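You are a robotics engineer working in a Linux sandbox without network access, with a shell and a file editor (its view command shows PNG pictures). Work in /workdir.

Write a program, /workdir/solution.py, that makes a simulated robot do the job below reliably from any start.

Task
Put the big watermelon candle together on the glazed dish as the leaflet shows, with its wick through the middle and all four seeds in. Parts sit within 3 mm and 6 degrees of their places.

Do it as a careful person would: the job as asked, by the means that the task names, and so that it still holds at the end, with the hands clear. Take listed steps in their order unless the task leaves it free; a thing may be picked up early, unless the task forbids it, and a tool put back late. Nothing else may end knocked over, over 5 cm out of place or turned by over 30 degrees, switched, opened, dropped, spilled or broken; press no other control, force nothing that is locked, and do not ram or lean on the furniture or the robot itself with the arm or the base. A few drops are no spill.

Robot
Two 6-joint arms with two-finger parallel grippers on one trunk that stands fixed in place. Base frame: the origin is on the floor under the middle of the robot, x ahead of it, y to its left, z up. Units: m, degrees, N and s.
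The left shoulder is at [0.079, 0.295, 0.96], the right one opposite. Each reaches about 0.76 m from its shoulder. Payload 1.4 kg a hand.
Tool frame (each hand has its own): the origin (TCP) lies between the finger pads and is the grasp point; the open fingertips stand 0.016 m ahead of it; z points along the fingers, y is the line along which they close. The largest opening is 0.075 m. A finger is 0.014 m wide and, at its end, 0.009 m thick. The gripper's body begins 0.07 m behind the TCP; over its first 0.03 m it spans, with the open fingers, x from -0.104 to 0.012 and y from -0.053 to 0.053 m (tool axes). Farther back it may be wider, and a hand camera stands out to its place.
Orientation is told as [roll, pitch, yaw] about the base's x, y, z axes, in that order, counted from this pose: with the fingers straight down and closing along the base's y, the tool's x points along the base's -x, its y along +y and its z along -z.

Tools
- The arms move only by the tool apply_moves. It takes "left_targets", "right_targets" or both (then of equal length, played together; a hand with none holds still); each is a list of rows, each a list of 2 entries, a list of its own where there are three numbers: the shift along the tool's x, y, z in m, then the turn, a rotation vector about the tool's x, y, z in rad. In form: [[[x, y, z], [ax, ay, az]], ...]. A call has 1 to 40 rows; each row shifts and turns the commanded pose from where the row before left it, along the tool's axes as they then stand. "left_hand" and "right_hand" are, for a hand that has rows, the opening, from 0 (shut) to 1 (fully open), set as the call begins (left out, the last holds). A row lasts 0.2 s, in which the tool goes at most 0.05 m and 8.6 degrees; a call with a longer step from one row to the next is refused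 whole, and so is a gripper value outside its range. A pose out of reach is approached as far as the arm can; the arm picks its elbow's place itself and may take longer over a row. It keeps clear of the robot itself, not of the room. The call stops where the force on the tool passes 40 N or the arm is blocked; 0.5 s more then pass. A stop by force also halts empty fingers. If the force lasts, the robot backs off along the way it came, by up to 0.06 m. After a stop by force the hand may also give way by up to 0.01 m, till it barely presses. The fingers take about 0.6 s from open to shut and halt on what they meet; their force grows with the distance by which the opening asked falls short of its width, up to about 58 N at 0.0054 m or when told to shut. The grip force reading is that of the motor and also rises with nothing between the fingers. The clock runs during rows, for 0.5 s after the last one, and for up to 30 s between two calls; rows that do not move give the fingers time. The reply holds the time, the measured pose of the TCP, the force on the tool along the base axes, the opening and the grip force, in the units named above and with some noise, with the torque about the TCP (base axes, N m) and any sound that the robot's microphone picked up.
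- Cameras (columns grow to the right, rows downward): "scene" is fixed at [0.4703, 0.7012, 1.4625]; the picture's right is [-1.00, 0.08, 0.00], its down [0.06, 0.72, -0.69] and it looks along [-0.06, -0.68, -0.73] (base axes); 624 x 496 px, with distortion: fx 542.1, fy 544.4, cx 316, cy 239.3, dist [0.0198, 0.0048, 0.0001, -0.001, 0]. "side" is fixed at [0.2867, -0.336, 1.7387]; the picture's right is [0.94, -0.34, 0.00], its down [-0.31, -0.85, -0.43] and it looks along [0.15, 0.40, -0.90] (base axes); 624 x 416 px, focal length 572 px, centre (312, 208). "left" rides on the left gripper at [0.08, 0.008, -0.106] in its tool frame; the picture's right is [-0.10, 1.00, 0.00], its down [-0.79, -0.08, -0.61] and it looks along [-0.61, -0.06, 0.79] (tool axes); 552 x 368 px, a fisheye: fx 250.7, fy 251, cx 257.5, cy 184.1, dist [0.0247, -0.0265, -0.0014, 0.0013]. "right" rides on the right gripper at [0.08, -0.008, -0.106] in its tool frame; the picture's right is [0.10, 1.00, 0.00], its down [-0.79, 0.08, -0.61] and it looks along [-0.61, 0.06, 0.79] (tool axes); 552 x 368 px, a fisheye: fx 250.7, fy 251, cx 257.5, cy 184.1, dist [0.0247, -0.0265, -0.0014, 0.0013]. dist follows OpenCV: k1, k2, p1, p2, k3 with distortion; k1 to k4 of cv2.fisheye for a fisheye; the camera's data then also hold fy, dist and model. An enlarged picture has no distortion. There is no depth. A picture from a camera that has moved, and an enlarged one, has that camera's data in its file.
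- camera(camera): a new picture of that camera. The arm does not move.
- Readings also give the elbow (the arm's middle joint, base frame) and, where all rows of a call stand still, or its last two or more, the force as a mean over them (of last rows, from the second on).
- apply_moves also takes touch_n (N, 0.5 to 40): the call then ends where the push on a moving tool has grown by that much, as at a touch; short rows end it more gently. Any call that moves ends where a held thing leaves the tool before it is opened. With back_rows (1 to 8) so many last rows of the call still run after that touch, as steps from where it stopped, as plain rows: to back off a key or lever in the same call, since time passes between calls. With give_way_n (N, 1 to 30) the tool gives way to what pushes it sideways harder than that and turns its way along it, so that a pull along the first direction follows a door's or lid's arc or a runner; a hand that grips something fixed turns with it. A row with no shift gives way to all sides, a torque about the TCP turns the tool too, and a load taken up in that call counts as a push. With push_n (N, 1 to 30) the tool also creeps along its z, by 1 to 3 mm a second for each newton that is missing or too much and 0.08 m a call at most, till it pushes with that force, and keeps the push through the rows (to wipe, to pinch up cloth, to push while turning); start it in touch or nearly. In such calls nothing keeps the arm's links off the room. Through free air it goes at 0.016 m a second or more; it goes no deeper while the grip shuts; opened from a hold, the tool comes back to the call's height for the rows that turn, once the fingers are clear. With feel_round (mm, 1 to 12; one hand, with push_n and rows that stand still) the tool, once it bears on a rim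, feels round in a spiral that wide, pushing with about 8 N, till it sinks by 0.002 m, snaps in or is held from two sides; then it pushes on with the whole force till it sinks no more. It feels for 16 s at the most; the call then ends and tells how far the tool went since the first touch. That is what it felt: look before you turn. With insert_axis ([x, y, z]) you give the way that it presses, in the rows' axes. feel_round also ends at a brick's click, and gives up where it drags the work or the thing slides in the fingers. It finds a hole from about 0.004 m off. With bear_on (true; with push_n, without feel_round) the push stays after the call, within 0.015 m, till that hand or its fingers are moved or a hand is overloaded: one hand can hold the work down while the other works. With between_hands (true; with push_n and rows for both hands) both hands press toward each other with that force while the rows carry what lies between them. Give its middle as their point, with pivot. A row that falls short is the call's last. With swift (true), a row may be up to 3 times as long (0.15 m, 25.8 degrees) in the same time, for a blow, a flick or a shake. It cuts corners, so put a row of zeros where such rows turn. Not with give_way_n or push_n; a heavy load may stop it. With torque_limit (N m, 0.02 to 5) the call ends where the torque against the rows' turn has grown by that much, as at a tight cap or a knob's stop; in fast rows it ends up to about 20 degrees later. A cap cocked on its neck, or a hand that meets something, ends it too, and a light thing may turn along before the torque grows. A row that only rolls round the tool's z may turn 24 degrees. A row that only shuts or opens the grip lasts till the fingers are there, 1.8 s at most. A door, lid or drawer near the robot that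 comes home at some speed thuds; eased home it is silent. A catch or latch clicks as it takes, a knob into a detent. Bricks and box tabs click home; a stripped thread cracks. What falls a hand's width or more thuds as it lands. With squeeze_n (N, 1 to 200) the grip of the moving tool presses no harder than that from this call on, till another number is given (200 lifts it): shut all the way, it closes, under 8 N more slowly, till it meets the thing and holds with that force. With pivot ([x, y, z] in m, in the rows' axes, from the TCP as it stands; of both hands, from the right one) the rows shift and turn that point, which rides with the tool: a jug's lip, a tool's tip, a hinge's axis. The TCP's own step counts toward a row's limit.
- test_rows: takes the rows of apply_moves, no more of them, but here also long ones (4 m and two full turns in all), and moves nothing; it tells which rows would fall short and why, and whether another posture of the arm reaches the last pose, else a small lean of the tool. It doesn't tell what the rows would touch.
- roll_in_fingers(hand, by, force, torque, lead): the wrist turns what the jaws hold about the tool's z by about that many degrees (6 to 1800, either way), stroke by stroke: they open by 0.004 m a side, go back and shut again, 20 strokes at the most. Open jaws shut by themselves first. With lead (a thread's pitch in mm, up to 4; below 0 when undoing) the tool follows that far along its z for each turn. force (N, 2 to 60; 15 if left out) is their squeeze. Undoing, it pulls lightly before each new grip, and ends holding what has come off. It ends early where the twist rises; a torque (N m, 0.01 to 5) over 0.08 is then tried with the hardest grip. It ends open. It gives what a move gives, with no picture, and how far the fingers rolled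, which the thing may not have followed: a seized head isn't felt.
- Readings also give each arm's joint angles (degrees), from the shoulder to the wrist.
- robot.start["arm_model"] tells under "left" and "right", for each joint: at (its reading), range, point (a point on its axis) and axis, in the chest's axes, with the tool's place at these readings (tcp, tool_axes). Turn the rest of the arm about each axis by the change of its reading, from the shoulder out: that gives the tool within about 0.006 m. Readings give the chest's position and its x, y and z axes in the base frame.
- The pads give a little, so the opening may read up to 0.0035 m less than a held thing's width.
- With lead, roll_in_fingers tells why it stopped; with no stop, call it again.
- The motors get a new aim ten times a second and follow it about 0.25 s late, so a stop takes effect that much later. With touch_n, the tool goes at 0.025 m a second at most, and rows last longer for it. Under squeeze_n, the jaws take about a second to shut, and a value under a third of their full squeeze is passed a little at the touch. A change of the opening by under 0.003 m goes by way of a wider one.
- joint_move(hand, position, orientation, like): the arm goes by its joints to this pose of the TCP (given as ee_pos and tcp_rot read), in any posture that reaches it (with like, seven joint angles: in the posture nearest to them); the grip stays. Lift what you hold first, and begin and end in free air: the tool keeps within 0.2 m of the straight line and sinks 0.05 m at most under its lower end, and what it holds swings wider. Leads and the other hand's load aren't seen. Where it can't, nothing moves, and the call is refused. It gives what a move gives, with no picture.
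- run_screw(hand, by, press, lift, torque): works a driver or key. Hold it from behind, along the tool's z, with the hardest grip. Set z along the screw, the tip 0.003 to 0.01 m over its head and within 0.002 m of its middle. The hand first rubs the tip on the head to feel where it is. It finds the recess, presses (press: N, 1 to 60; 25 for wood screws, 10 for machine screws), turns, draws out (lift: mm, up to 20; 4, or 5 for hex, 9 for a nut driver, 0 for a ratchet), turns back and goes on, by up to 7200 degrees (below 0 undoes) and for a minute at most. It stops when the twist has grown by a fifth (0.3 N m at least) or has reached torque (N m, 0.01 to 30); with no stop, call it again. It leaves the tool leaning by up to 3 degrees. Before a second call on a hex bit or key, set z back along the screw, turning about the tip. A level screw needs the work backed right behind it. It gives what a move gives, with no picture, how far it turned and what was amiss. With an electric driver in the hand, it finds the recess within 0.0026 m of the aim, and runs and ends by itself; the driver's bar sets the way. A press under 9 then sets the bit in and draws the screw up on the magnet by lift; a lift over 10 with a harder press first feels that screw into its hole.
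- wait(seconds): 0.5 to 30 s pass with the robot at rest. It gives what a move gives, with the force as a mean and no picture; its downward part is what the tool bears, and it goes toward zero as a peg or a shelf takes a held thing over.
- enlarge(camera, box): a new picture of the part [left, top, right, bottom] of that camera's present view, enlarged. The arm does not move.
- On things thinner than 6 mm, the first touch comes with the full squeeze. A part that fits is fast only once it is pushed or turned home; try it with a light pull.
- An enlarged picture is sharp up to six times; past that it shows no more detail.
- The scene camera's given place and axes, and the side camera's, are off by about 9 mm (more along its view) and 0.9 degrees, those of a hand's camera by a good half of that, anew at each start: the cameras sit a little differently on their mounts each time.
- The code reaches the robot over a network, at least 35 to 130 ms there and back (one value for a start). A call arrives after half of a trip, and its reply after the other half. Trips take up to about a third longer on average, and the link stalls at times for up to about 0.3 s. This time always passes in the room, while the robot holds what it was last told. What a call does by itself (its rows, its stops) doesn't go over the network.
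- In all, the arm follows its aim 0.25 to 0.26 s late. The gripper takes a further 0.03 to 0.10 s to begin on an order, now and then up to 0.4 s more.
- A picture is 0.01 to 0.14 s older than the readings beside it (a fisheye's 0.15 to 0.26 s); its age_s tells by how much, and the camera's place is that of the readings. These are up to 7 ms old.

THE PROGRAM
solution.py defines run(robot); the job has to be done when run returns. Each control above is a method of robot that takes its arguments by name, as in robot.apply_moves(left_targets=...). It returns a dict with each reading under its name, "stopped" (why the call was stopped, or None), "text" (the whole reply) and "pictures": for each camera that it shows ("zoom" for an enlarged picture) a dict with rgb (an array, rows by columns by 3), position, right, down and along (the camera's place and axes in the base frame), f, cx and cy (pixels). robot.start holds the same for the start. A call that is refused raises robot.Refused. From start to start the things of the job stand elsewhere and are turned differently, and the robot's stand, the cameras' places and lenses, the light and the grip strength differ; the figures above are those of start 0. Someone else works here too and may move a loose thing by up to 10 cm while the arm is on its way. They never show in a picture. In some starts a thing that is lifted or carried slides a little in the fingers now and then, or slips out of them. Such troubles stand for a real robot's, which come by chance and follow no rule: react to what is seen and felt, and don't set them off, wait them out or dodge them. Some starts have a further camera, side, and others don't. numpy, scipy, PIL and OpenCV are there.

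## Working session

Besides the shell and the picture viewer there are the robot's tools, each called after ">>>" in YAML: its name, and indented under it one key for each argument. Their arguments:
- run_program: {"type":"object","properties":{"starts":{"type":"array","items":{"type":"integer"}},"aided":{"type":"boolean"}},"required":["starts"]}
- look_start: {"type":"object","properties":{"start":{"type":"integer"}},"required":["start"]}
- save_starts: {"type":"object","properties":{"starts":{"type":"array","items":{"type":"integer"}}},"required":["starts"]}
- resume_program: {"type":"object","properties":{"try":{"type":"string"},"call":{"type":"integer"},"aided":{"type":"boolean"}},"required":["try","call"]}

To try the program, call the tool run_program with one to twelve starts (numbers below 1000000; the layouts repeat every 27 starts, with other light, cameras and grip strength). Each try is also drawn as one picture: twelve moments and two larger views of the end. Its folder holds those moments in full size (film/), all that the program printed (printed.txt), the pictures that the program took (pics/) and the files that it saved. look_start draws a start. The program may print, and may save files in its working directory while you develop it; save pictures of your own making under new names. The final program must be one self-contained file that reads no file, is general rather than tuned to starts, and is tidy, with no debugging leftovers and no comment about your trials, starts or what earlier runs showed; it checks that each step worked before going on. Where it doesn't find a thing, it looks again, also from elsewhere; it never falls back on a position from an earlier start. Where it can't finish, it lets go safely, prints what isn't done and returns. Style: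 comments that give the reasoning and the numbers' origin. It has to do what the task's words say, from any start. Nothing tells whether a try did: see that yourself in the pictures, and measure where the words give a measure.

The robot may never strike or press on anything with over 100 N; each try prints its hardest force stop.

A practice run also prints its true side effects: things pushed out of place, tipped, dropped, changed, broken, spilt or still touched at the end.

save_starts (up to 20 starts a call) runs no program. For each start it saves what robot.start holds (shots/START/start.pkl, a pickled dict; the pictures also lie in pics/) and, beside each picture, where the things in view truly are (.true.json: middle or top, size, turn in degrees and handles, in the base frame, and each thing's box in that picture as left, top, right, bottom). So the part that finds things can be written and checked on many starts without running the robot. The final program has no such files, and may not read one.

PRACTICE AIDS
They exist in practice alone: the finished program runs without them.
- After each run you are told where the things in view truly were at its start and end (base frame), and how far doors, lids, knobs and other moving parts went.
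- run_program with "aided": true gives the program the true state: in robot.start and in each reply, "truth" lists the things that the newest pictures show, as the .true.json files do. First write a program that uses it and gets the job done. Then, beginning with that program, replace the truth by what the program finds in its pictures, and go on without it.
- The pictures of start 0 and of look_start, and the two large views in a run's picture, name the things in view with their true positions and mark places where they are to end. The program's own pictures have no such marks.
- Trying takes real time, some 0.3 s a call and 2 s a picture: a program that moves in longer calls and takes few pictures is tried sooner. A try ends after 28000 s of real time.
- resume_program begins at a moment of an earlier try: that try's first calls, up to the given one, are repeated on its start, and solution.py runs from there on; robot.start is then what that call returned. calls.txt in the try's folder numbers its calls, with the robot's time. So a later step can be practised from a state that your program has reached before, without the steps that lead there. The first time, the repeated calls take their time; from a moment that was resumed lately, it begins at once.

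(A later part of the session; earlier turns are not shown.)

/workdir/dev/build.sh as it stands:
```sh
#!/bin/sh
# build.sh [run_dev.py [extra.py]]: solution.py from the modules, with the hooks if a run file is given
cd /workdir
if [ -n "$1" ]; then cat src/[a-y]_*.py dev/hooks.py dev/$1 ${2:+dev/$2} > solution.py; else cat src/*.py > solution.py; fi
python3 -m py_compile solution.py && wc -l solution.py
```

```bash
cd /workdir && cp -r src src_v047 && sh dev/build.sh && python3 dev/lint.py; wc -l solution.py; awk 'length>100' solution.py | head; cat dev/judge.py
```

```text
2837 solution.py
unused []
undefined top self
local finger_edges {'eye'}
local leaflet_edges {'eye'}
local grips {'closing'}
local grips {'closing'}
local lying_tilt {'pose'}
long []
2837 solution.py
# judge.py: paste "truly, at the end" lines on stdin
import re,sys,math
import numpy as np
for line in sys.stdin:
    if line.startswith('start'): print(line[:110].rstrip())
    if 'at the end' not in line: continue
    T=[(m[0].strip(),np.array(eval(m[1])),float(m[2])) for m in re.findall(r'([a-z ]+) middle (\[[^\]]*\]), turned (-?[\d.]+)',line)]
    c=[t[1] for t in T if 'dish' in t[0]][0]; hy=[t[2] for t in T if 'heart' in t[0]][0]; out=[]
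    for n,p,y in T:
        k=[k for k in ("rind","pith","wick","heart","seed") if k in n]
        if not k: continue
        z=dict(rind=.771,pith=.780,wick=.796,heart=.789,seed=.817)[k[0]]; d=(p-c)[:2]; e=''
        if k[0]=='seed':
            a=round((math.degrees(math.atan2(d[1],d[0]))-hy-45)/90)*90+hy+45
            d=d-.01835*np.array([math.cos(math.radians(a)),math.sin(math.radians(a))]); e=f' y{(y-a+180)%360-180:.0f}'
        out.append(f'{k[0]} {np.hypot(*d)*1000:.1f} z{(p[2]-z)*1000:.0f}{e}')
    print('   ',' | '.join(out))
```

>>> run_program:
  starts: [702,703,704,705,706,707,708,709,710,711,712,713]

```text
start 702: the program ran to its end; ended at 1154 s after 445 calls; force stops 0; side effects: none; picture: runs/048_start702/film.png
truly, at the start (base frame, m): wax rind shell middle [0.479, 0.235, 0.761], turned 13.0 degrees; wax pith shell middle [0.459, 0.373, 0.763], turned 87.0 degrees; short wick middle [0.399, 0.259, 0.773], turned -52.0 degrees; wax melon heart middle [0.67, -0.149, 0.766], turned 8.0 degrees; wax seed middle [0.611, -0.022, 0.747], turned 136.0 degrees; wax seed middle [0.544, -0.143, 0.747], turned 47.0 degrees; wax seed middle [0.529, -0.176, 0.747], turned -54.0 degrees; wax seed middle [0.553, -0.221, 0.747], turned -162.0 degrees; glazed candle dish middle [0.485, 0.08, 0.749], turned -90.0 degrees; melon board middle [0.535, 0.08, 0.737], turned -90.0 degrees
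truly, at the end (base frame, m): wax rind shell middle [0.486, 0.079, 0.771], turned -78.0 degrees; wax pith shell middle [0.486, 0.08, 0.78], turned 122.0 degrees; short wick middle [0.486, 0.08, 0.796], turned 26.0 degrees; wax melon heart middle [0.486, 0.079, 0.789], turned 11.0 degrees; wax seed middle [0.502, 0.069, 0.817], turned -33.0 degrees; wax seed middle [0.497, 0.095, 0.817], turned 56.0 degrees; wax seed middle [0.472, 0.09, 0.817], turned 144.0 degrees; wax seed middle [0.476, 0.064, 0.817], turned -124.0 degrees; glazed candle dish middle [0.485, 0.08, 0.749], turned -90.0 degrees
the heart slipped out of the fingers
The candle is put together.

start 703: the program ran to its end; ended at 829 s after 325 calls; force stops 0; side effects: none; picture: runs/048_start703/film.png
truly, at the start (base frame, m): wax rind shell middle [0.512, 0.333, 0.761], turned 52.0 degrees; wax pith shell middle [0.389, 0.228, 0.763], turned 1.0 degrees; short wick middle [0.447, -0.022, 0.773], turned 68.0 degrees; wax melon heart middle [0.533, 0.001, 0.766], turned 59.0 degrees; wax seed middle [0.47, -0.087, 0.747], turned -99.0 degrees; wax seed middle [0.512, -0.116, 0.747], turned 144.0 degrees; wax seed middle [0.346, -0.166, 0.747], turned 10.0 degrees; wax seed middle [0.307, -0.213, 0.747], turned -77.0 degrees; glazed candle dish middle [0.385, 0.08, 0.749], turned -90.0 degrees; melon board middle [0.435, 0.08, 0.737], turned -90.0 degrees; melon leaflet middle [0.707, 0.096, 0.863], turned -91.0 degrees
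truly, at the end (base frame, m): wax rind shell middle [0.385, 0.081, 0.771], turned 54.0 degrees; wax pith shell middle [0.385, 0.081, 0.78], turned 1.0 degrees; short wick middle [0.385, 0.08, 0.796], turned 77.0 degrees; wax melon heart middle [0.386, 0.08, 0.789], turned 108.0 degrees; wax seed middle [0.402, 0.072, 0.817], turned -26.0 degrees; wax seed middle [0.377, 0.063, 0.817], turned -117.0 degrees; wax seed middle [0.369, 0.088, 0.817], turned 153.0 degrees; wax seed middle [0.393, 0.096, 0.817], turned 64.0 degrees; glazed candle dish middle [0.385, 0.08, 0.749], turned -90.0 degrees; melon board middle [0.435, 0.08, 0.737], turned -90.0 degrees
The candle is put together.

start 704: the program ran to its end; ended at 1156 s after 457 calls; force stops 0; side effects: none; picture: runs/048_start704/film.png
truly, at the start (base frame, m): wax rind shell middle [0.603, 0.164, 0.761], turned 162.0 degrees; wax pith shell middle [0.443, 0.241, 0.763], turned -171.0 degrees; short wick middle [0.512, 0.04, 0.773], turned -111.0 degrees; wax melon heart middle [0.631, -0.139, 0.766], turned 7.0 degrees; wax seed middle [0.512, 0.107, 0.747], turned -100.0 degrees; wax seed middle [0.545, -0.268, 0.747], turned -75.0 degrees; wax seed middle [0.552, -0.3, 0.747], turned -41.0 degrees; wax seed middle [0.646, -0.332, 0.747], turned -105.0 degrees
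truly, at the end (base frame, m): wax rind shell middle [0.486, -0.071, 0.771], turned 71.0 degrees; wax pith shell middle [0.485, -0.071, 0.78], turned 70.0 degrees; short wick middle [0.485, -0.072, 0.796], turned -70.0 degrees; wax melon heart middle [0.485, -0.071, 0.789], turned -16.0 degrees; wax seed middle [0.476, -0.055, 0.817], turned 118.0 degrees; wax seed middle [0.469, -0.08, 0.817], turned -153.0 degrees; wax seed middle [0.493, -0.087, 0.817], turned -62.0 degrees; wax seed middle [0.501, -0.063, 0.817], turned 28.0 degrees
the rind is not where it was seen
not in place: seed
The candle is put together.

start 705: the program ran to its end; ended at 1068 s after 418 calls; force stops 0; side effects: none; picture: runs/048_start705/film.png
truly, at the start (base frame, m): wax rind shell middle [0.537, 0.178, 0.761], turned -68.0 degrees; wax pith shell middle [0.325, 0.366, 0.763], turned 58.0 degrees; short wick middle [0.538, 0.264, 0.773], turned 89.0 degrees; wax melon heart middle [0.526, -0.097, 0.766], turned 51.0 degrees; wax seed middle [0.551, 0.019, 0.747], turned -163.0 degrees; wax seed middle [0.285, -0.022, 0.747], turned 118.0 degrees; wax seed middle [0.359, -0.202, 0.747], turned 20.0 degrees; wax seed middle [0.376, -0.262, 0.747], turned 167.0 degrees; glazed candle dish middle [0.385, 0.08, 0.749], turned -90.0 degrees; melon board middle [0.435, 0.08, 0.737], turned -90.0 degrees; melon leaflet middle [0.72, 0.08, 0.863], turned -90.0 degrees
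truly, at the end (base frame, m): wax rind shell middle [0.386, 0.08, 0.771], turned -68.0 degrees; wax pith shell middle [0.385, 0.08, 0.78], turned 58.0 degrees; short wick middle [0.385, 0.08, 0.796], turned -155.0 degrees; wax melon heart middle [0.385, 0.08, 0.789], turned 83.0 degrees; wax seed middle [0.371, 0.068, 0.817], turned -141.0 degrees; wax seed middle [0.399, 0.091, 0.817], turned 37.0 degrees; wax seed middle [0.397, 0.065, 0.817], turned -51.0 degrees; wax seed middle [0.373, 0.094, 0.817], turned 129.0 degrees; glazed candle dish middle [0.385, 0.08, 0.749], turned -90.0 degrees; melon board middle [0.435, 0.08, 0.737], turned -90.0 degrees
the seed has turned in the fingers
The candle is put together.

start 706: the program ran to its end; ended at 858 s after 349 calls; force stops 0; side effects: none; picture: runs/048_start706/film.png
truly, at the start (base frame, m): wax rind shell middle [0.539, 0.325, 0.761], turned -54.0 degrees; wax pith shell middle [0.368, 0.327, 0.763], turned 36.0 degrees; short wick middle [0.323, 0.229, 0.773], turned 36.0 degrees; wax melon heart middle [0.543, 0.181, 0.766], turned 119.0 degrees; wax seed middle [0.564, 0.116, 0.747], turned -78.0 degrees; wax seed middle [0.5, -0.028, 0.747], turned -173.0 degrees; wax seed middle [0.332, -0.149, 0.747], turned -127.0 degrees; wax seed middle [0.419, -0.217, 0.747], turned 6.0 degrees; glazed candle dish middle [0.385, 0.08, 0.749], turned -90.0 degrees; melon board middle [0.435, 0.08, 0.737], turned -90.0 degrees; melon leaflet middle [0.72, 0.08, 0.863], turned -90.0 degrees
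truly, at the end (base frame, m): wax rind shell middle [0.385, 0.079, 0.771], turned -54.0 degrees; wax pith shell middle [0.386, 0.079, 0.78], turned 35.0 degrees; short wick middle [0.385, 0.079, 0.796], turned 36.0 degrees; wax melon heart middle [0.385, 0.079, 0.789], turned 103.0 degrees; wax seed middle [0.394, 0.094, 0.817], turned 58.0 degrees; wax seed middle [0.375, 0.063, 0.817], turned -121.0 degrees; wax seed middle [0.401, 0.069, 0.817], turned -31.0 degrees; wax seed middle [0.369, 0.088, 0.817], turned 148.0 degrees; glazed candle dish middle [0.385, 0.08, 0.749], turned -90.0 degrees; melon board middle [0.435, 0.08, 0.737], turned -90.0 degrees
the seed has turned in the fingers
The candle is put together.

start 707: the program ran to its end; ended at 986 s after 390 calls; force stops 0; side effects: none; picture: runs/048_start707/film.png
truly, at the start (base frame, m): wax rind shell middle [0.51, 0.216, 0.761], turned 3.0 degrees; wax pith shell middle [0.387, 0.236, 0.763], turned 0.0 degrees; short wick middle [0.582, 0.214, 0.773], turned -8.0 degrees; wax melon heart middle [0.566, 0.111, 0.766], turned -135.0 degrees; wax seed middle [0.571, 0.023, 0.747], turned -77.0 degrees; wax seed middle [0.361, -0.15, 0.747], turned -23.0 degrees; wax seed middle [0.455, -0.281, 0.747], turned -70.0 degrees; wax seed middle [0.426, -0.348, 0.747], turned 97.0 degrees; glazed candle dish middle [0.435, -0.02, 0.749], turned -90.0 degrees; melon board middle [0.485, -0.02, 0.737], turned -90.0 degrees
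truly, at the end (base frame, m): wax rind shell middle [0.435, -0.02, 0.771], turned -88.0 degrees; wax pith shell middle [0.435, -0.021, 0.78], turned 59.0 degrees; short wick middle [0.436, -0.02, 0.796], turned -15.0 degrees; wax melon heart middle [0.435, -0.02, 0.789], turned 179.0 degrees; wax seed middle [0.448, -0.008, 0.817], turned 41.0 degrees; wax seed middle [0.423, -0.007, 0.817], turned 137.0 degrees; wax seed middle [0.422, -0.033, 0.817], turned -136.0 degrees; wax seed middle [0.448, -0.033, 0.817], turned -45.0 degrees
the heart is no longer where it was
The candle is put together.

start 708: the program ran to its end; ended at 766 s after 311 calls; force stops 0; side effects: none; picture: runs/048_start708/film.png
truly, at the start (base frame, m): wax rind shell middle [0.546, 0.11, 0.761], turned 94.0 degrees; wax pith shell middle [0.321, 0.257, 0.763], turned -14.0 degrees; short wick middle [0.498, 0.256, 0.773], turned -112.0 degrees; wax melon heart middle [0.286, -0.227, 0.766], turned -70.0 degrees; wax seed middle [0.44, -0.182, 0.747], turned 172.0 degrees; wax seed middle [0.551, -0.216, 0.747], turned -92.0 degrees; wax seed middle [0.484, -0.313, 0.747], turned 172.0 degrees; wax seed middle [0.48, -0.427, 0.738], turned 7.0 degrees; glazed candle dish middle [0.385, -0.02, 0.749], turned -90.0 degrees; melon board middle [0.435, -0.02, 0.737], turned -90.0 degrees; melon leaflet middle [0.723, 0.008, 0.863], turned -87.0 degrees
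truly, at the end (base frame, m): wax rind shell middle [0.385, -0.021, 0.771], turned 94.0 degrees; wax pith shell middle [0.384, -0.021, 0.78], turned -15.0 degrees; short wick middle [0.385, -0.021, 0.796], turned -83.0 degrees; wax melon heart middle [0.385, -0.021, 0.789], turned 80.0 degrees; wax seed middle [0.395, -0.036, 0.817], turned -56.0 degrees; wax seed middle [0.375, -0.006, 0.817], turned 125.0 degrees; wax seed middle [0.37, -0.031, 0.817], turned -146.0 degrees; wax seed middle [0.4, -0.011, 0.817], turned 35.0 degrees; glazed candle dish middle [0.385, -0.02, 0.749], turned -90.0 degrees
The candle is put together.

start 709: the program ran to its end; ended at 878 s after 367 calls; force stops 0; side effects: none; picture: runs/048_start709/film.png
truly, at the start (base frame, m): wax rind shell middle [0.568, 0.218, 0.761], turned 83.0 degrees; wax pith shell middle [0.428, 0.216, 0.763], turned -113.0 degrees; short wick middle [0.473, 0.137, 0.773], turned -72.0 degrees; wax melon heart middle [0.626, -0.196, 0.766], turned 9.0 degrees; wax seed middle [0.624, 0.104, 0.747], turned 109.0 degrees; wax seed middle [0.56, -0.128, 0.747], turned -103.0 degrees; wax seed middle [0.486, -0.213, 0.747], turned 116.0 degrees; wax seed middle [0.428, -0.38, 0.738], turned 86.0 degrees; glazed candle dish middle [0.435, 0.03, 0.749], turned -90.0 degrees; melon board middle [0.485, 0.03, 0.737], turned -90.0 degrees
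truly, at the end (base frame, m): wax rind shell middle [0.436, 0.03, 0.771], turned 84.0 degrees; wax pith shell middle [0.436, 0.03, 0.78], turned -112.0 degrees; short wick middle [0.435, 0.03, 0.796], turned -33.0 degrees; wax melon heart middle [0.436, 0.03, 0.789], turned 12.0 degrees; wax seed middle [0.445, 0.045, 0.817], turned 58.0 degrees; wax seed middle [0.426, 0.015, 0.817], turned -122.0 degrees; wax seed middle [0.42, 0.04, 0.817], turned 147.0 degrees; wax seed middle [0.451, 0.02, 0.817], turned -33.0 degrees
The candle is put together.

start 710: the program ran to its end; ended at 918 s after 362 calls; force stops 0; side effects: none; picture: runs/048_start710/film.png
truly, at the start (base frame, m): wax rind shell middle [0.514, 0.348, 0.761], turned 114.0 degrees; wax pith shell middle [0.337, 0.342, 0.763], turned -88.0 degrees; short wick middle [0.631, 0.257, 0.773], turned 134.0 degrees; wax melon heart middle [0.465, -0.267, 0.766], turned 59.0 degrees; wax seed middle [0.469, 0.238, 0.747], turned -90.0 degrees; wax seed middle [0.479, -0.043, 0.747], turned -154.0 degrees; wax seed middle [0.459, -0.157, 0.747], turned -15.0 degrees; wax seed middle [0.404, -0.206, 0.747], turned 67.0 degrees; glazed candle dish middle [0.435, 0.08, 0.749], turned -90.0 degrees; melon board middle [0.485, 0.08, 0.737], turned -90.0 degrees
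truly, at the end (base frame, m): wax rind shell middle [0.435, 0.08, 0.771], turned 115.0 degrees; wax pith shell middle [0.435, 0.081, 0.78], turned -88.0 degrees; short wick middle [0.435, 0.08, 0.796], turned -113.0 degrees; wax melon heart middle [0.435, 0.08, 0.789], turned -88.0 degrees; wax seed middle [0.422, 0.093, 0.817], turned 137.0 degrees; wax seed middle [0.422, 0.067, 0.817], turned -134.0 degrees; wax seed middle [0.448, 0.068, 0.817], turned -41.0 degrees; wax seed middle [0.447, 0.093, 0.817], turned 50.0 degrees; glazed candle dish middle [0.435, 0.08, 0.749], turned -90.0 degrees
The candle is put together.

start 711: the program ran to its end; ended at 992 s after 392 calls; force stops 0; side effects: none; picture: runs/048_start711/film.png
truly, at the start (base frame, m): wax rind shell middle [0.535, 0.238, 0.761], turned -179.0 degrees; wax pith shell middle [0.396, 0.242, 0.763], turned 8.0 degrees; short wick middle [0.677, 0.081, 0.757], turned 174.0 degrees; wax melon heart middle [0.371, -0.153, 0.766], turned -64.0 degrees; wax seed middle [0.581, 0.066, 0.747], turned 89.0 degrees; wax seed middle [0.487, -0.175, 0.747], turned -153.0 degrees; wax seed middle [0.477, -0.241, 0.747], turned 71.0 degrees; wax seed middle [0.322, -0.327, 0.738], turned -108.0 degrees; glazed candle dish middle [0.435, 0.03, 0.749], turned -90.0 degrees; melon board middle [0.485, 0.03, 0.737], turned -90.0 degrees
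truly, at the end (base frame, m): wax rind shell middle [0.435, 0.03, 0.771], turned -179.0 degrees; wax pith shell middle [0.435, 0.029, 0.78], turned 25.0 degrees; short wick middle [0.435, 0.029, 0.796], turned -103.0 degrees; wax melon heart middle [0.435, 0.029, 0.789], turned 86.0 degrees; wax seed middle [0.448, 0.042, 0.817], turned 42.0 degrees; wax seed middle [0.421, 0.017, 0.817], turned -138.0 degrees; wax seed middle [0.446, 0.016, 0.817], turned -48.0 degrees; wax seed middle [0.423, 0.043, 0.817], turned 130.0 degrees
The candle is put together.

start 712: the program ran to its end; ended at 2126 s after 652 calls; force stops 0; side effects: none; picture: runs/048_start712/film.png
truly, at the start (base frame, m): wax rind shell middle [0.396, 0.255, 0.761], turned -35.0 degrees; wax pith shell middle [0.479, 0.122, 0.763], turned -147.0 degrees; short wick middle [0.51, 0.26, 0.773], turned 158.0 degrees; wax melon heart middle [0.544, -0.416, 0.757], turned 11.0 degrees; wax seed middle [0.595, -0.031, 0.747], turned -37.0 degrees; wax seed middle [0.686, -0.225, 0.747], turned 50.0 degrees; wax seed middle [0.62, -0.298, 0.747], turned -56.0 degrees; wax seed middle [0.431, -0.338, 0.747], turned 81.0 degrees; glazed candle dish middle [0.485, -0.02, 0.749], turned -90.0 degrees; melon board middle [0.535, -0.02, 0.737], turned -90.0 degrees
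truly, at the end (base frame, m): wax rind shell middle [0.486, -0.02, 0.771], turned 144.0 degrees; wax pith shell middle [0.487, -0.019, 0.78], turned 14.0 degrees; short wick middle [0.487, -0.02, 0.796], turned 109.0 degrees; wax melon heart middle [0.487, -0.02, 0.789], turned 87.0 degrees; wax seed middle [0.474, -0.006, 0.817], turned 130.0 degrees; wax seed middle [0.532, -0.029, 0.752], turned 59.0 degrees; wax seed middle [0.501, -0.007, 0.817], turned 41.0 degrees; wax seed middle [0.473, -0.032, 0.817], turned -139.0 degrees
the seed slipped out of the fingers
Giving up, as the seed is not to be found.
Not seen to be in place: seed

start 713: the program ran to its end; ended at 868 s after 356 calls; force stops 0; side effects: none; picture: runs/048_start713/film.png
truly, at the start (base frame, m): wax rind shell middle [0.534, 0.21, 0.761], turned 87.0 degrees; wax pith shell middle [0.481, 0.312, 0.763], turned -87.0 degrees; short wick middle [0.389, 0.214, 0.773], turned 86.0 degrees; wax melon heart middle [0.325, -0.174, 0.766], turned -66.0 degrees; wax seed middle [0.6, -0.084, 0.738], turned -130.0 degrees; wax seed middle [0.49, -0.172, 0.747], turned 122.0 degrees; wax seed middle [0.46, -0.213, 0.747], turned -19.0 degrees; wax seed middle [0.487, -0.333, 0.738], turned -147.0 degrees; glazed candle dish middle [0.385, 0.03, 0.749], turned -90.0 degrees; melon board middle [0.435, 0.03, 0.737], turned -90.0 degrees; melon leaflet middle [0.72, 0.03, 0.863], turned -90.0 degrees
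truly, at the end (base frame, m): wax rind shell middle [0.385, 0.03, 0.771], turned -48.0 degrees; wax pith shell middle [0.385, 0.031, 0.78], turned -89.0 degrees; short wick middle [0.385, 0.03, 0.796], turned 77.0 degrees; wax melon heart middle [0.385, 0.03, 0.789], turned 85.0 degrees; wax seed middle [0.399, 0.042, 0.817], turned 40.0 degrees; wax seed middle [0.37, 0.018, 0.817], turned -140.0 degrees; wax seed middle [0.373, 0.044, 0.817], turned 131.0 degrees; wax seed middle [0.396, 0.016, 0.817], turned -50.0 degrees; glazed candle dish middle [0.385, 0.03, 0.749], turned -90.0 degrees
The candle is put together.
```

```bash
cd /workdir && cp solution.py solution_v048.py && ls runs/048_start712 runs/048_start712/film; ls runs/048_start712/pics | tail -60 | tr '\n' ' '; cat runs/048_start712/printed.txt
```

```text
runs/048_start712:
calls.txt
film
film.png
pics
printed.txt
solution.py

runs/048_start712/film:
00_0s.png
01_61s.png
02_127s.png
03_216s.png
04_311s.png
05_483s.png
06_671s.png
07_996s.png
08_1181s.png
09_1470s.png
10_1717s.png
11_2126s.png
645_left.json 645_left.png 647_left.json 647_left.png 649_left.json 649_left.png 651_left.json 651_left.png 653_left.json 653_left.png 658_right.json 658_right.png 660_right.json 660_right.png 662_right.json 662_right.png 664_right.json 664_right.png 666_right.json 666_right.png 668_right.json 668_right.png 670_right.json 670_right.png 672_right.json 672_right.png 674_right.json 674_right.png 677_right.json 677_right.png 678_zoom.json 678_zoom.png 682_right.json 682_right.png 683_zoom.json 683_zoom.png 687_right.json 687_right.png 688_zoom.json 688_zoom.png 691_right.json 691_right.png 692_zoom.json 692_zoom.png 696_right.json 696_right.png 697_zoom.json 697_zoom.png 701_right.json 701_right.png 702_zoom.json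 702_zoom.png 706_right.json 706_right.png 707_zoom.json 707_zoom.png 711_right.json 711_right.png 712_zoom.json 712_zoom.png the seed slipped out of the fingers
Giving up, as the seed is not to be found.
Not seen to be in place: seed
```

View /workdir/runs/048_start712/film.png

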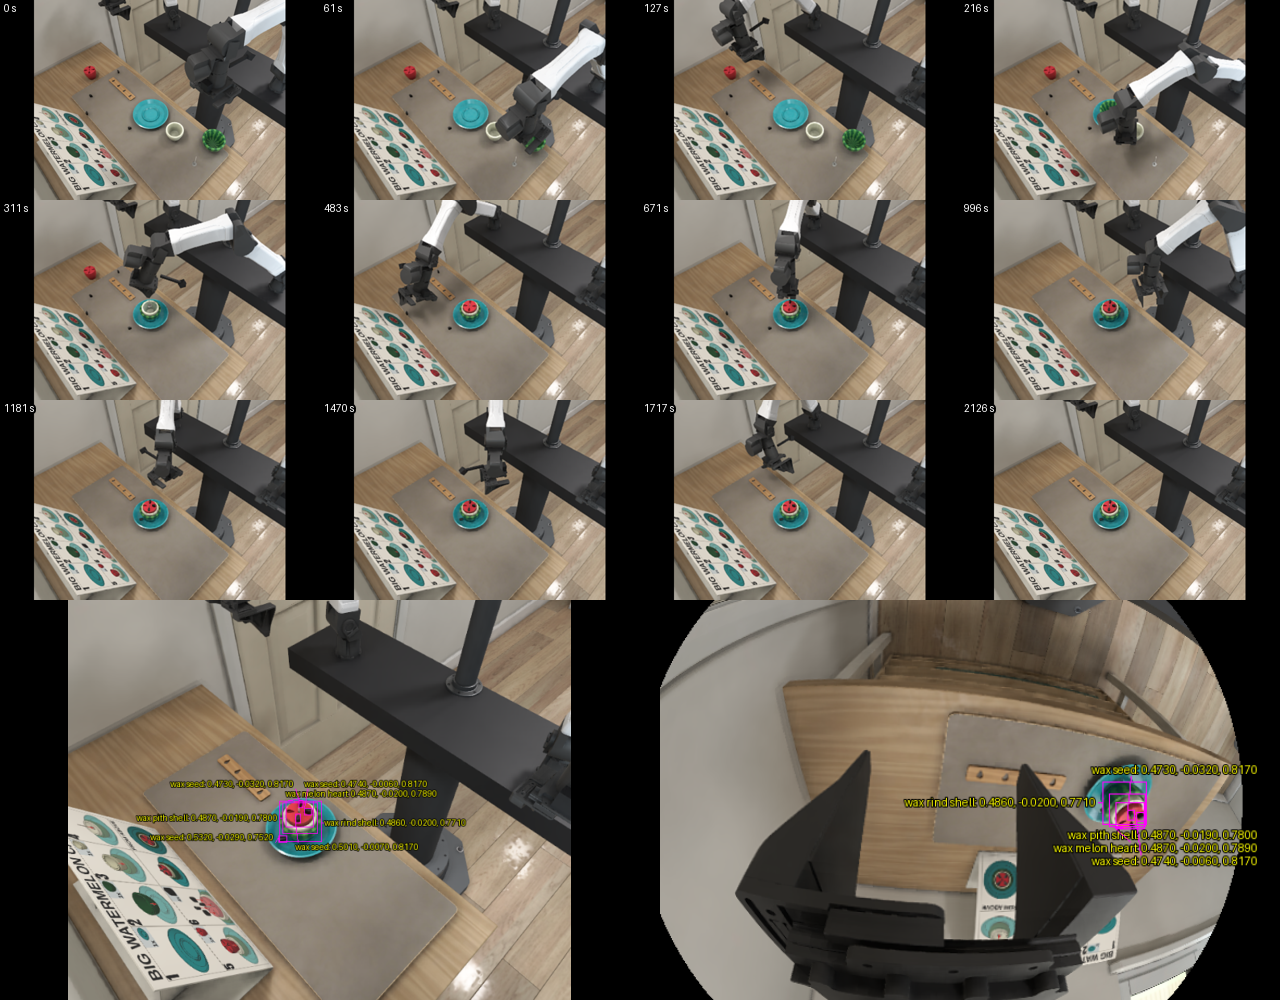

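```bash
cd /workdir/src && wc -l *.py && cat c_shapes.py e_room.py
```

```text
   190 a_geometry.py
   277 b_vision.py
   243 c_shapes.py
   325 d_arm.py
   169 e_room.py
   375 f_planner.py
   143 g_spot.py
   384 h_eyes.py
   295 i_hands.py
   421 j_job.py
    15 z_run.py
  2837 total
# ---------------------------------------------------------------------------------------------
# Shapes. Sizes were measured on enlarged pictures; tables are in millimetres.
# ---------------------------------------------------------------------------------------------

TABLE_TOP, BOARD_TOP = 0.730, 0.739
# The following are counted from the middle of the board's top; the board is square to the robot.
BOARD_HALF = np.array([0.155, 0.350])
DISH_ON_BOARD = np.array([-0.050, 0.0, 0.0])
RACK_SOLID = box((-0.066, -0.034), (-0.307, -0.127), (0.0, 0.005))
RACK_HOLES = box((-0.050,), (-0.150, -0.195, -0.240, -0.285), (0.0,))  # tips toward the robot
TABLE_NEAR, TABLE_RIGHT, TABLE_LEFT = -0.183, -0.610, 0.415  # a wall stands at the right end
LEAFLET_FOOT, LEAFLET_HALF, LEAFLET_SLOPE = 0.195, 0.28, 60 * DEG  # the half includes its play
LEAFLET_LIP = 0.010  # its face would meet the table so far before the wood is seen to end

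# One finger's outline as the hand's camera sees it (tool axes, y from the pad outward): down its
# back to the tip, across the tip, and up the front edge of the pad.
FINGER_LINE = np.array([[5.9, 19.9, -40.1], [6.0, 8.2, -12.5], [5.8, 7.6, -9.9], [5.7, 3.0, 15.8],
                        [6.2, 1.9, 16.0], [5.3, 0, 16.1], [-6.2, 0, 15.9], [-29.7, 0, -15.2]]) * MM
# Cuts through a finger from the tip up: z, its front and back x, and its thickness.
FINGER_CUTS = np.array([[16.1, -6.2, 6.1, 3.0], [-11, -26.5, 6.1, 7.8], [-35, -54, 6.3, 18.4],
                        [-52, -102, 6.4, 26], [-66, -102, 6.5, 32]]) * MM
# What a finger touches things with is bulkier: a stack of blocks, as felt on a table's edge.
# For each, the z of its end, its front x and its thickness.
FINGER_BLOCKS = np.array([[16, -7, 9], [4, -32, 11], [-14, -54, 19], [-35, -62, 26],
                          [-48, -102, 32]]) * MM
FINGER_TIP, TIP_HALF_WIDTH = 16 * MM, 7 * MM
TIPS = (0, 0, FINGER_TIP)
GRIPPER_BODY = box((-0.104, 0.012), (-0.053, 0.053), (-0.100, -0.070))


def lowest_tip(tool):
    return carry(tool, box((-TIP_HALF_WIDTH, TIP_HALF_WIDTH), (0,), (FINGER_TIP,)))[:, 2].min()


def finger_edges(eye):
    """The edges of the fully open fingers."""
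    edges = []
    for side in (1, -1):
        line = (FINGER_LINE + [0, MAX_OPENING / 2, 0]) * [1, side, 1]
        inside = np.array([0.006, side * MAX_OPENING / 2, -0.02])
        edges.append(Edge(line[:6], inside - [0, side * 2 * MM, 0], "dark", 0.7 * MM, False))
        edges.append(Edge(line[5:], inside + [0, side * 10 * MM, 0], "dark", 1.5 * MM, False))
    return edges


def gripper_solids(opening):
    """Convex pieces of the gripper that stand in the camera's view."""
    cuts = [box((front, back), (opening / 2, opening / 2 + thick), (z,))
            for z, front, back, thick in FINGER_CUTS]
    return [GRIPPER_BODY] + [np.vstack(cuts[i:i + 2]) * [1, side, 1]
                             for i in range(len(cuts) - 1) for side in (1, -1)]


def finger_balls():
    """Balls along the ends of a finger's blocks: x, y from the pad, z and the radius.

    On the two blocks that come close to things they are mere points, to keep the corners.
    """
    balls = []
    for (end, front, thickness), radius in zip(FINGER_BLOCKS, np.array([0, 0, 4, 6, 8]) * MM):
        first, last = front + radius, TIP_HALF_WIDTH - radius
        count = 2 + int((last - first) / (7.5 * MM + 2 * radius))
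        balls += [(x, y, end - radius, radius) for y in (radius, thickness - radius)
                  for x in np.linspace(first, last, count)]
    return np.array(balls)


FINGER_BALLS = finger_balls()
# The gripper's body, its camera and the wrist.
HAND_BALLS = np.array([(x, y, -86, 25) for x in (-88, -60, -32, -4) for y in (-38, 0, 38)] + [
    (87, 0, -118, 28), (40, 0, -115, 25), (-44, 0, -130, 48), (-44, 0, -185, 55)]) * MM


def gripper_balls(opening):
    """The middles and radii of balls that cover the hand."""
    finger = FINGER_BALLS + [0, opening / 2, 0, 0]
    balls = np.vstack([finger, finger * [1, -1, 1, 1], HAND_BALLS])
    return balls[:, :3], balls[:, 3]


def lathe(profile):
    return np.vstack([circle(radius * MM, height * MM) for height, radius in profile])


def ring(radius, height, material, spacing=2.5 * MM):
    return Edge(circle(radius * MM, height * MM), [0, 0, height * MM], material, spacing)


class Shape:
    """A part's form in its own frame, whose origin is the middle of its underside.

    The fingertips reach 'depth' under its top: a little less than it will stand out of the
    candle, so that they stay clear when it goes in. 'seat' is the height of its underside in
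    the part that it goes on.
    """

    is_round = True
    lean = 0.0
    fallen = ()               # the attitudes in which it can lie on its side
    notches = range(-20, 21)  # the pitches to its axis at which it can be held, in PITCH_STEPs

    def __init__(self, name, material, solid, depth=0.0, seat=0.0):
        self.name, self.material, self.solid = name, material, solid
        self.depth, self.seat = depth * MM, seat * MM
        self.height, self.radius = solid[:, 2].max(), length(solid[:, :2]).max()
        self.middle = np.array([0, 0, self.height / 2])

    def edges(self, eye):
        return [outline(self.solid, eye, self.material, self.radius / 14)]

    def grips(self, closing):
        """Where fingers that close along this way across the axis hold it, and how wide it is."""
        return [(np.zeros(3), 2 * self.radius)]

    def lying_tilt(self, pose):
        """The tilt at which it is laid down after it was found fallen at the pose."""
        return min(tilt_of(pose), math.pi / 2)

    def looks_alike(self, pose, other):
        """Whether its outline is the same at two poses, up to the cameras' errors."""
        here, there = carry(pose, self.solid), carry(other, self.solid)
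        step = there.mean(0) - here.mean(0)
        farthest = length(here[:, None] + step - there).min(1).max()
        return length(step) < 5 * MM and farthest < 0.3 * self.radius


class Shell(Shape):
    """A bowl too wide for the gripper, so it is held by the rim.

    Where the wall slopes inside, the bowl droops till that side lies nearly flat on the pad. So
    the fingers lean as much from the start.
    """

    notches = range(8)  # beyond these, the inner finger's step or its back would meet the rim

    def __init__(self, name, material, profile, hollow, lean, depth, seat):
        super().__init__(name, material, lathe(profile), depth, seat)
        self.hollow = hollow * MM  # the inner radius where the fingertip bears on the wall
        self.lean = lean * DEG

    def grips(self, closing):
        return [(side * closing * (self.radius + self.hollow) / 2, self.radius - self.hollow)
                for side in (1, -1)]


class Pith(Shell):
    fallen = (spin("y", 72.6 * DEG),)  # on its cone
    FOOT = lathe([(0, 25.3), (18, 31)])  # as much of it as fits between the fingers

    def edges(self, eye):
        """Its flank is nearly as grey as the board, so the edges of its rim are used as well."""
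        if eye[2] < self.height + 0.01:
            return super().edges(eye)
        near_rim = ring(35.5, 48, "pale")
        near_rim.only(np.sum(near_rim.outward * unit(eye - near_rim.points), 1) > 0.2)
        return super().edges(eye) + [near_rim, ring(30.7, 48, "pale").around_hollow()]


def mirrored(half, height):
    """A closed outline from the corners on its +y side."""
    half = np.array([(x, y, height) for x, y in half])
    return np.vstack([half, half[::-1] * [1, -1, 1]]) * MM


class Heart(Shape):
    POCKET = mirrored([(9.7, 1.6), (19.7, 5.4), (23.8, 5.4), (27.0, 2.2)], 53.5)
    POCKET_RADIUS = 18.35 * MM
    fallen = (spin("y", 74.7 * DEG),)  # on its cone

    def pocket_edges(self):
        return [Edge(self.POCKET, self.POCKET.mean(0), "lit red", 1.5 * MM).around_hollow()
                .moved(spin("z", k * math.pi / 2)) for k in range(4)]


class Wick(Shape):
    STICK, DISC = 1.25 * MM, 9 * MM  # radii

    def edges(self, eye):
        stick = outline(lathe([(8, 1.25), (68, 1.25)]), eye, "pale", 2 * MM)
        return [ring(8.8, 0.6, "pale", 1.2 * MM), stick.only(stick.points[:, 2] > 0.012)]

    def grips(self, closing):
        return [(np.zeros(3), 2 * self.STICK)]

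    def lying_tilt(self, pose):
        return math.pi / 2 + math.asin((self.DISC - self.STICK) / self.height)


class Seed(Shape):
    """A drop-shaped prism; x points to its tip, and it has two parallel flats behind its middle."""

    is_round = False
    FLATS = np.array([-2.8 * MM, 0, 0])
    NARROWEST = 7.5 * MM  # from a long flank across
    # On a long flank, a flat, a bevel, its end or its blunt tip, by the bearings of these faces.
    fallen = tuple(spin("y", 90 * DEG) @ spin("z", -face * DEG) for face in (69.4, 90, 135, 180, 0))

    def edges(self, eye):
        """Seen from its tip, the glossy flanks mirror the ground: only its cap and tip are dark."""
        view = unit(eye - self.middle)
        pieces = [self.solid]
        if view[0] > 0.2 and 0.36 * view[0] + 0.93 * abs(view[1]) < 0.33:  # along a flank's normal
            pieces = [self.solid[self.solid[:, 2] > 14 * MM], self.solid[self.solid[:, 0] > 6 * MM]]
        return [outline(points, eye, "dark", 0.5 * MM) for points in pieces]

    def grips(self, closing):
        across = self.solid @ closing
        middle = closing * (across.max() + across.min()) / 2
        return [(self.FLATS if abs(closing[1]) > 0.95 else middle, np.ptp(across))]


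SEED_FLANK = np.array([(7.0, 0.56), (-1.6, 3.95), (-5.05, 3.95), (-7.3, 1.6)])
SEED_FACE = 0.78 * SEED_FLANK  # inside the chamfer

DISH = Shape("dish", "teal", lathe([(1, 60), (19.5, 78), (21, 75)]))
RIND = Shell("rind", "green", [(0, 28.2), (4, 31.5), (8, 35.4), (13, 38.4), (18, 40.7), (24, 43),
                               (30, 44), (36, 45), (43, 45), (44, 44)], 35.8, 12, 7, 9.5)
PITH = Pith("pith", "pale", [(0, 25.3), (35.7, 36.5), (47, 36.5), (48, 35.7)], 30.4, 0, 8, 7.0)
WICK = Wick("wick", "pale", lathe([(0, 9), (0.6, 9), (68, 1.25)]), 14, 6.0)
HEART = Heart("heart", "red", lathe([(0, 19.2), (34, 28.5), (52.6, 28.5), (53.5, 27.7)]), 9.5, 6.5)
SEED = Seed("seed", "dark", np.vstack([
    mirrored(SEED_FACE, 0), mirrored(SEED_FLANK, 1.4), mirrored(SEED_FLANK, 14.6),
    mirrored(SEED_FACE, 16)]), 9.5, 47.0)
BIG = (RIND, HEART, PITH)  # the easiest to spot first


def leaflet_edges(eye):
    """Where the table's wood ends at the leaflet's foot."""
    return [Edge([[0, -0.15, 0], [0, 0.15, 0]], [-1.0, 0, 0], "wood", 5 * MM, False)]


def board_edges(eye):
    """The landmarks for the calibration: the board's rim and the rack on it."""
    edges = []
    half = BOARD_HALF - 0.5 * MM  # the top edge is eased
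    for axis, side in itertools.product((0, 1), (1, -1)):
        ends = np.zeros((2, 3))
        ends[:, axis] = side * half[axis]
        ends[:, 1 - axis] = np.array([1, -1]) * (half[1 - axis] - 0.02)  # short of the corners
        edges.append(Edge(ends, np.zeros(3), "grey", 7 * MM, False))
    return edges + [outline(RACK_SOLID, eye, "wood", 8 * MM)]


# ---------------------------------------------------------------------------------------------
# What stands where
# ---------------------------------------------------------------------------------------------

PARKING = {hand: shift(0.28, 0.38 * side, 1.0) @ tool_turn(0, 8 * DEG)
           for hand, side in SIDE.items()}


class Part:
    def __init__(self, shape, pose):
        self.shape, self.pose = shape, pose
        self.base = None      # the part that it sits on, once it is in the candle
        self.checked = False  # whether the pose has been measured, not only spotted
        self.doubted = False  # whether that measure rests on too little to build with it
        self.lost = False     # whether it is no longer at the pose
        self.astray = False   # whether it lies in its pocket in some way that was not made out
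        self.pockets_known = False
        self.seen_from = []   # the camera's pose when it was last recognised

    @property
    def solid(self):
        return carry(self.pose, self.shape.solid)

    @property
    def middle(self):
        return carry(self.pose, self.shape.middle)

    @property
    def top(self):
        return self.solid[:, 2].max()

    def is_in(self, other):
        return self.base is not None and (self.base is other or self.base.is_in(other))

    def is_under(self, other):
        """Whether the other part's middle is within this one's girth."""
        return length(other.middle[:2] - self.middle[:2]) < self.shape.radius

    def posts(self):
        """Upright cylinders that cover it: x, y, radius and top."""
        shape = self.shape
        radius = 2 * MM if shape is WICK else shape.radius
        if self.lost:
            # Anywhere within the 10 cm by which it may have been moved. A big part that has been
            # dropped may have perched on the candle.
            top = max(BOARD_TOP + max(shape.height, 2 * radius), self.top * (shape in BIG) - 0.01)
            return [(*self.middle[:2], radius + 0.1, top)]
        if is_upright(self.pose):
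            return [(*carry(self.pose, [0, 0, shape.height])[:2], radius, self.top)]
        axis = carry(self.pose, np.linspace([0, 0, 0], [0, 0, shape.height], 7))
        return [(x, y, radius, min(z + radius, self.top)) for x, y, z in axis]


def is_upright(pose):
    """A part across the board's edge leans by some degrees; one that has fallen, by far more."""
    return tilt_of(pose) < 15 * DEG


def beyond(sideways, upward):
    """The distance to a block, from those to its side and its top; below zero inside."""
    return (np.hypot(np.maximum(sideways, 0), np.maximum(upward, 0))
            + np.minimum(np.maximum(sideways, upward), 0))


class Room:
    def __init__(self, board):
        self.board = board                            # the middle of the board's top
        self.leaflet = shift(*board + [LEAFLET_FOOT, 0, TABLE_TOP - BOARD_TOP])  # its foot's line
        self.dish = Part(DISH, shift(*board + DISH_ON_BOARD))
        self.parts = [self.dish]

    def level_at(self, points):
        """The height of the board or the table under the points."""
        on_board = (np.abs(points[..., :2] - self.board[:2]) < BOARD_HALF).all(-1)
        return np.where(on_board, BOARD_TOP, TABLE_TOP)

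    def over_ground(self, tool):
        return lowest_tip(tool) - self.level_at(carry(tool, TIPS))

    def can_stand_at(self, point, play):
        """Whether the ground is at the point's height somewhere within the play round it."""
        near = point + box((-play, play), (-play, play), (0,))
        return (np.abs(self.level_at(near) - point[2]) < 4 * MM).any()

    def posts(self, but=None, lost=True):
        return np.array([post for part in self.parts if part is not but and (lost or not part.lost)
                         for post in part.posts()])

    def round_about(self, part, *shapes):
        """The other parts of these shapes within whose girth this one is."""
        return [other for other in self.parts if other is not part and not other.lost
                and other.shape in shapes and other.is_under(part)]

    def move(self, part, pose):
        """Puts a part at a new pose on the map, along with what sits in it."""
        step = shift(*gap(part.pose, pose)[:2])
        for other in self.parts:
            if other.is_in(part) or part.shape is HEART and other.shape is WICK and other.base:
                other.pose = step @ other.pose
        part.pose = pose

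    def off_board(self, points):
        local = points - self.board
        return beyond((np.abs(local[:, :2]) - BOARD_HALF).max(1), local[:, 2])

    def off_rack(self, points):
        corners, points = RACK_SOLID[:, :2] + self.board[:2], points[..., :2]
        return np.maximum(corners.min(0) - points, points - corners.max(0)).max(-1)

    def board_before(self, point, eye):
        """The piece of the board that may hide a point beside it from the eye, if there is one."""
        point, eye = point[:2] - self.board[:2], eye[:2] - self.board[:2]
        if not ((np.abs(point) > BOARD_HALF) & (eye * np.sign(point) < BOARD_HALF)).any():
            return []
        xs, ys = np.clip(point + [[-0.04], [0.04]], -BOARD_HALF, BOARD_HALF).T
        return [box(xs, ys, (0,)) + self.board]

    def leaflet_face(self):
        """In pieces small enough to have straight edges in a fisheye's picture."""
        face = self.leaflet @ spin("y", -LEAFLET_SLOPE)
        return [carry(face, box((up, up + 0.1), (low, low + LEAFLET_HALF / 4), (0,)))
                for up in (0, 0.1, 0.2) for low in np.arange(-4, 4) * LEAFLET_HALF / 4]

    def bright_lines(self):
        """Solids round the furniture's edges that shine like a wick."""
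        (x, y), thin = BOARD_HALF, np.array([-2.5, 2.5]) * MM
        rim = [box(side * x + thin, (low, low + y / 2), thin) for side in (1, -1)
               for low in np.arange(-2, 2) * y / 2]
        rim += [box((-x, x), side * y + thin, thin) for side in (1, -1)]
        foot = [box((-LEAFLET_LIP, 0.002), (low, low + 0.14), (0, 0.008))
                for low in np.arange(-2, 2) * 0.14]
        return ([solid + self.board for solid in rim + [RACK_SOLID]]
                + [carry(self.leaflet, solid) for solid in foot])

    def clearance(self, points, posts):
        """Each point's distance to the furniture and the posts."""
        local, z = points - self.board, points[:, 2]
        x, y, up = carry(inverse(self.leaflet), points).T
        off_leaflet = np.maximum(up * math.cos(LEAFLET_SLOPE)
                                 - (x + LEAFLET_LIP) * math.sin(LEAFLET_SLOPE),
                                 np.abs(y) - LEAFLET_HALF)
        off_posts = beyond(length(points[:, None, :2] - posts[:, :2]) - posts[:, 2],
                           z[:, None] - posts[:, 3])
        return np.minimum.reduce([
            beyond(np.maximum(TABLE_NEAR - local[:, 0], local[:, 1] - TABLE_LEFT), z - TABLE_TOP),
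            beyond(self.off_rack(points), local[:, 2] - RACK_SOLID[:, 2].max()),
            local[:, 1] - TABLE_RIGHT, self.off_board(points), off_leaflet, off_posts.min(1)])

    def free_places(self, part):
        """Well spread places on the board with room for the part and the fingers round it."""
        reach = part.shape.radius if is_upright(part.pose) else part.shape.height / 2 + 0.01
        limit = BOARD_HALF - reach - 0.012
        places = box(*(np.arange(-half, half, 0.012) for half in limit), (0,)) + self.board
        posts = self.posts(but=part)
        room = np.minimum((length(places[:, None, :2] - posts[:, :2]) - posts[:, 2]).min(1),
                          self.off_rack(places) + 0.01)
        places = places[room > reach + 0.024]
        far = [length(places[:, :2] - arm_root(hand)[:2]) for hand in SIDE]
        # Some that both arms reach, and some at each arm's best distance.
        chosen = []
        for cost, count in [(np.maximum(*far), 4)] + [(abs(each - 0.38), 2) for each in far]:
            cost = cost + 0.1 * length(places - part.middle)
            for _ in range(count):
                apart = [i for i in np.argsort(cost)
                         if all(length(places[i] - other) > 0.05 for other in chosen)]
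                chosen += [places[i] for i in apart[:1]]
        return chosen
```

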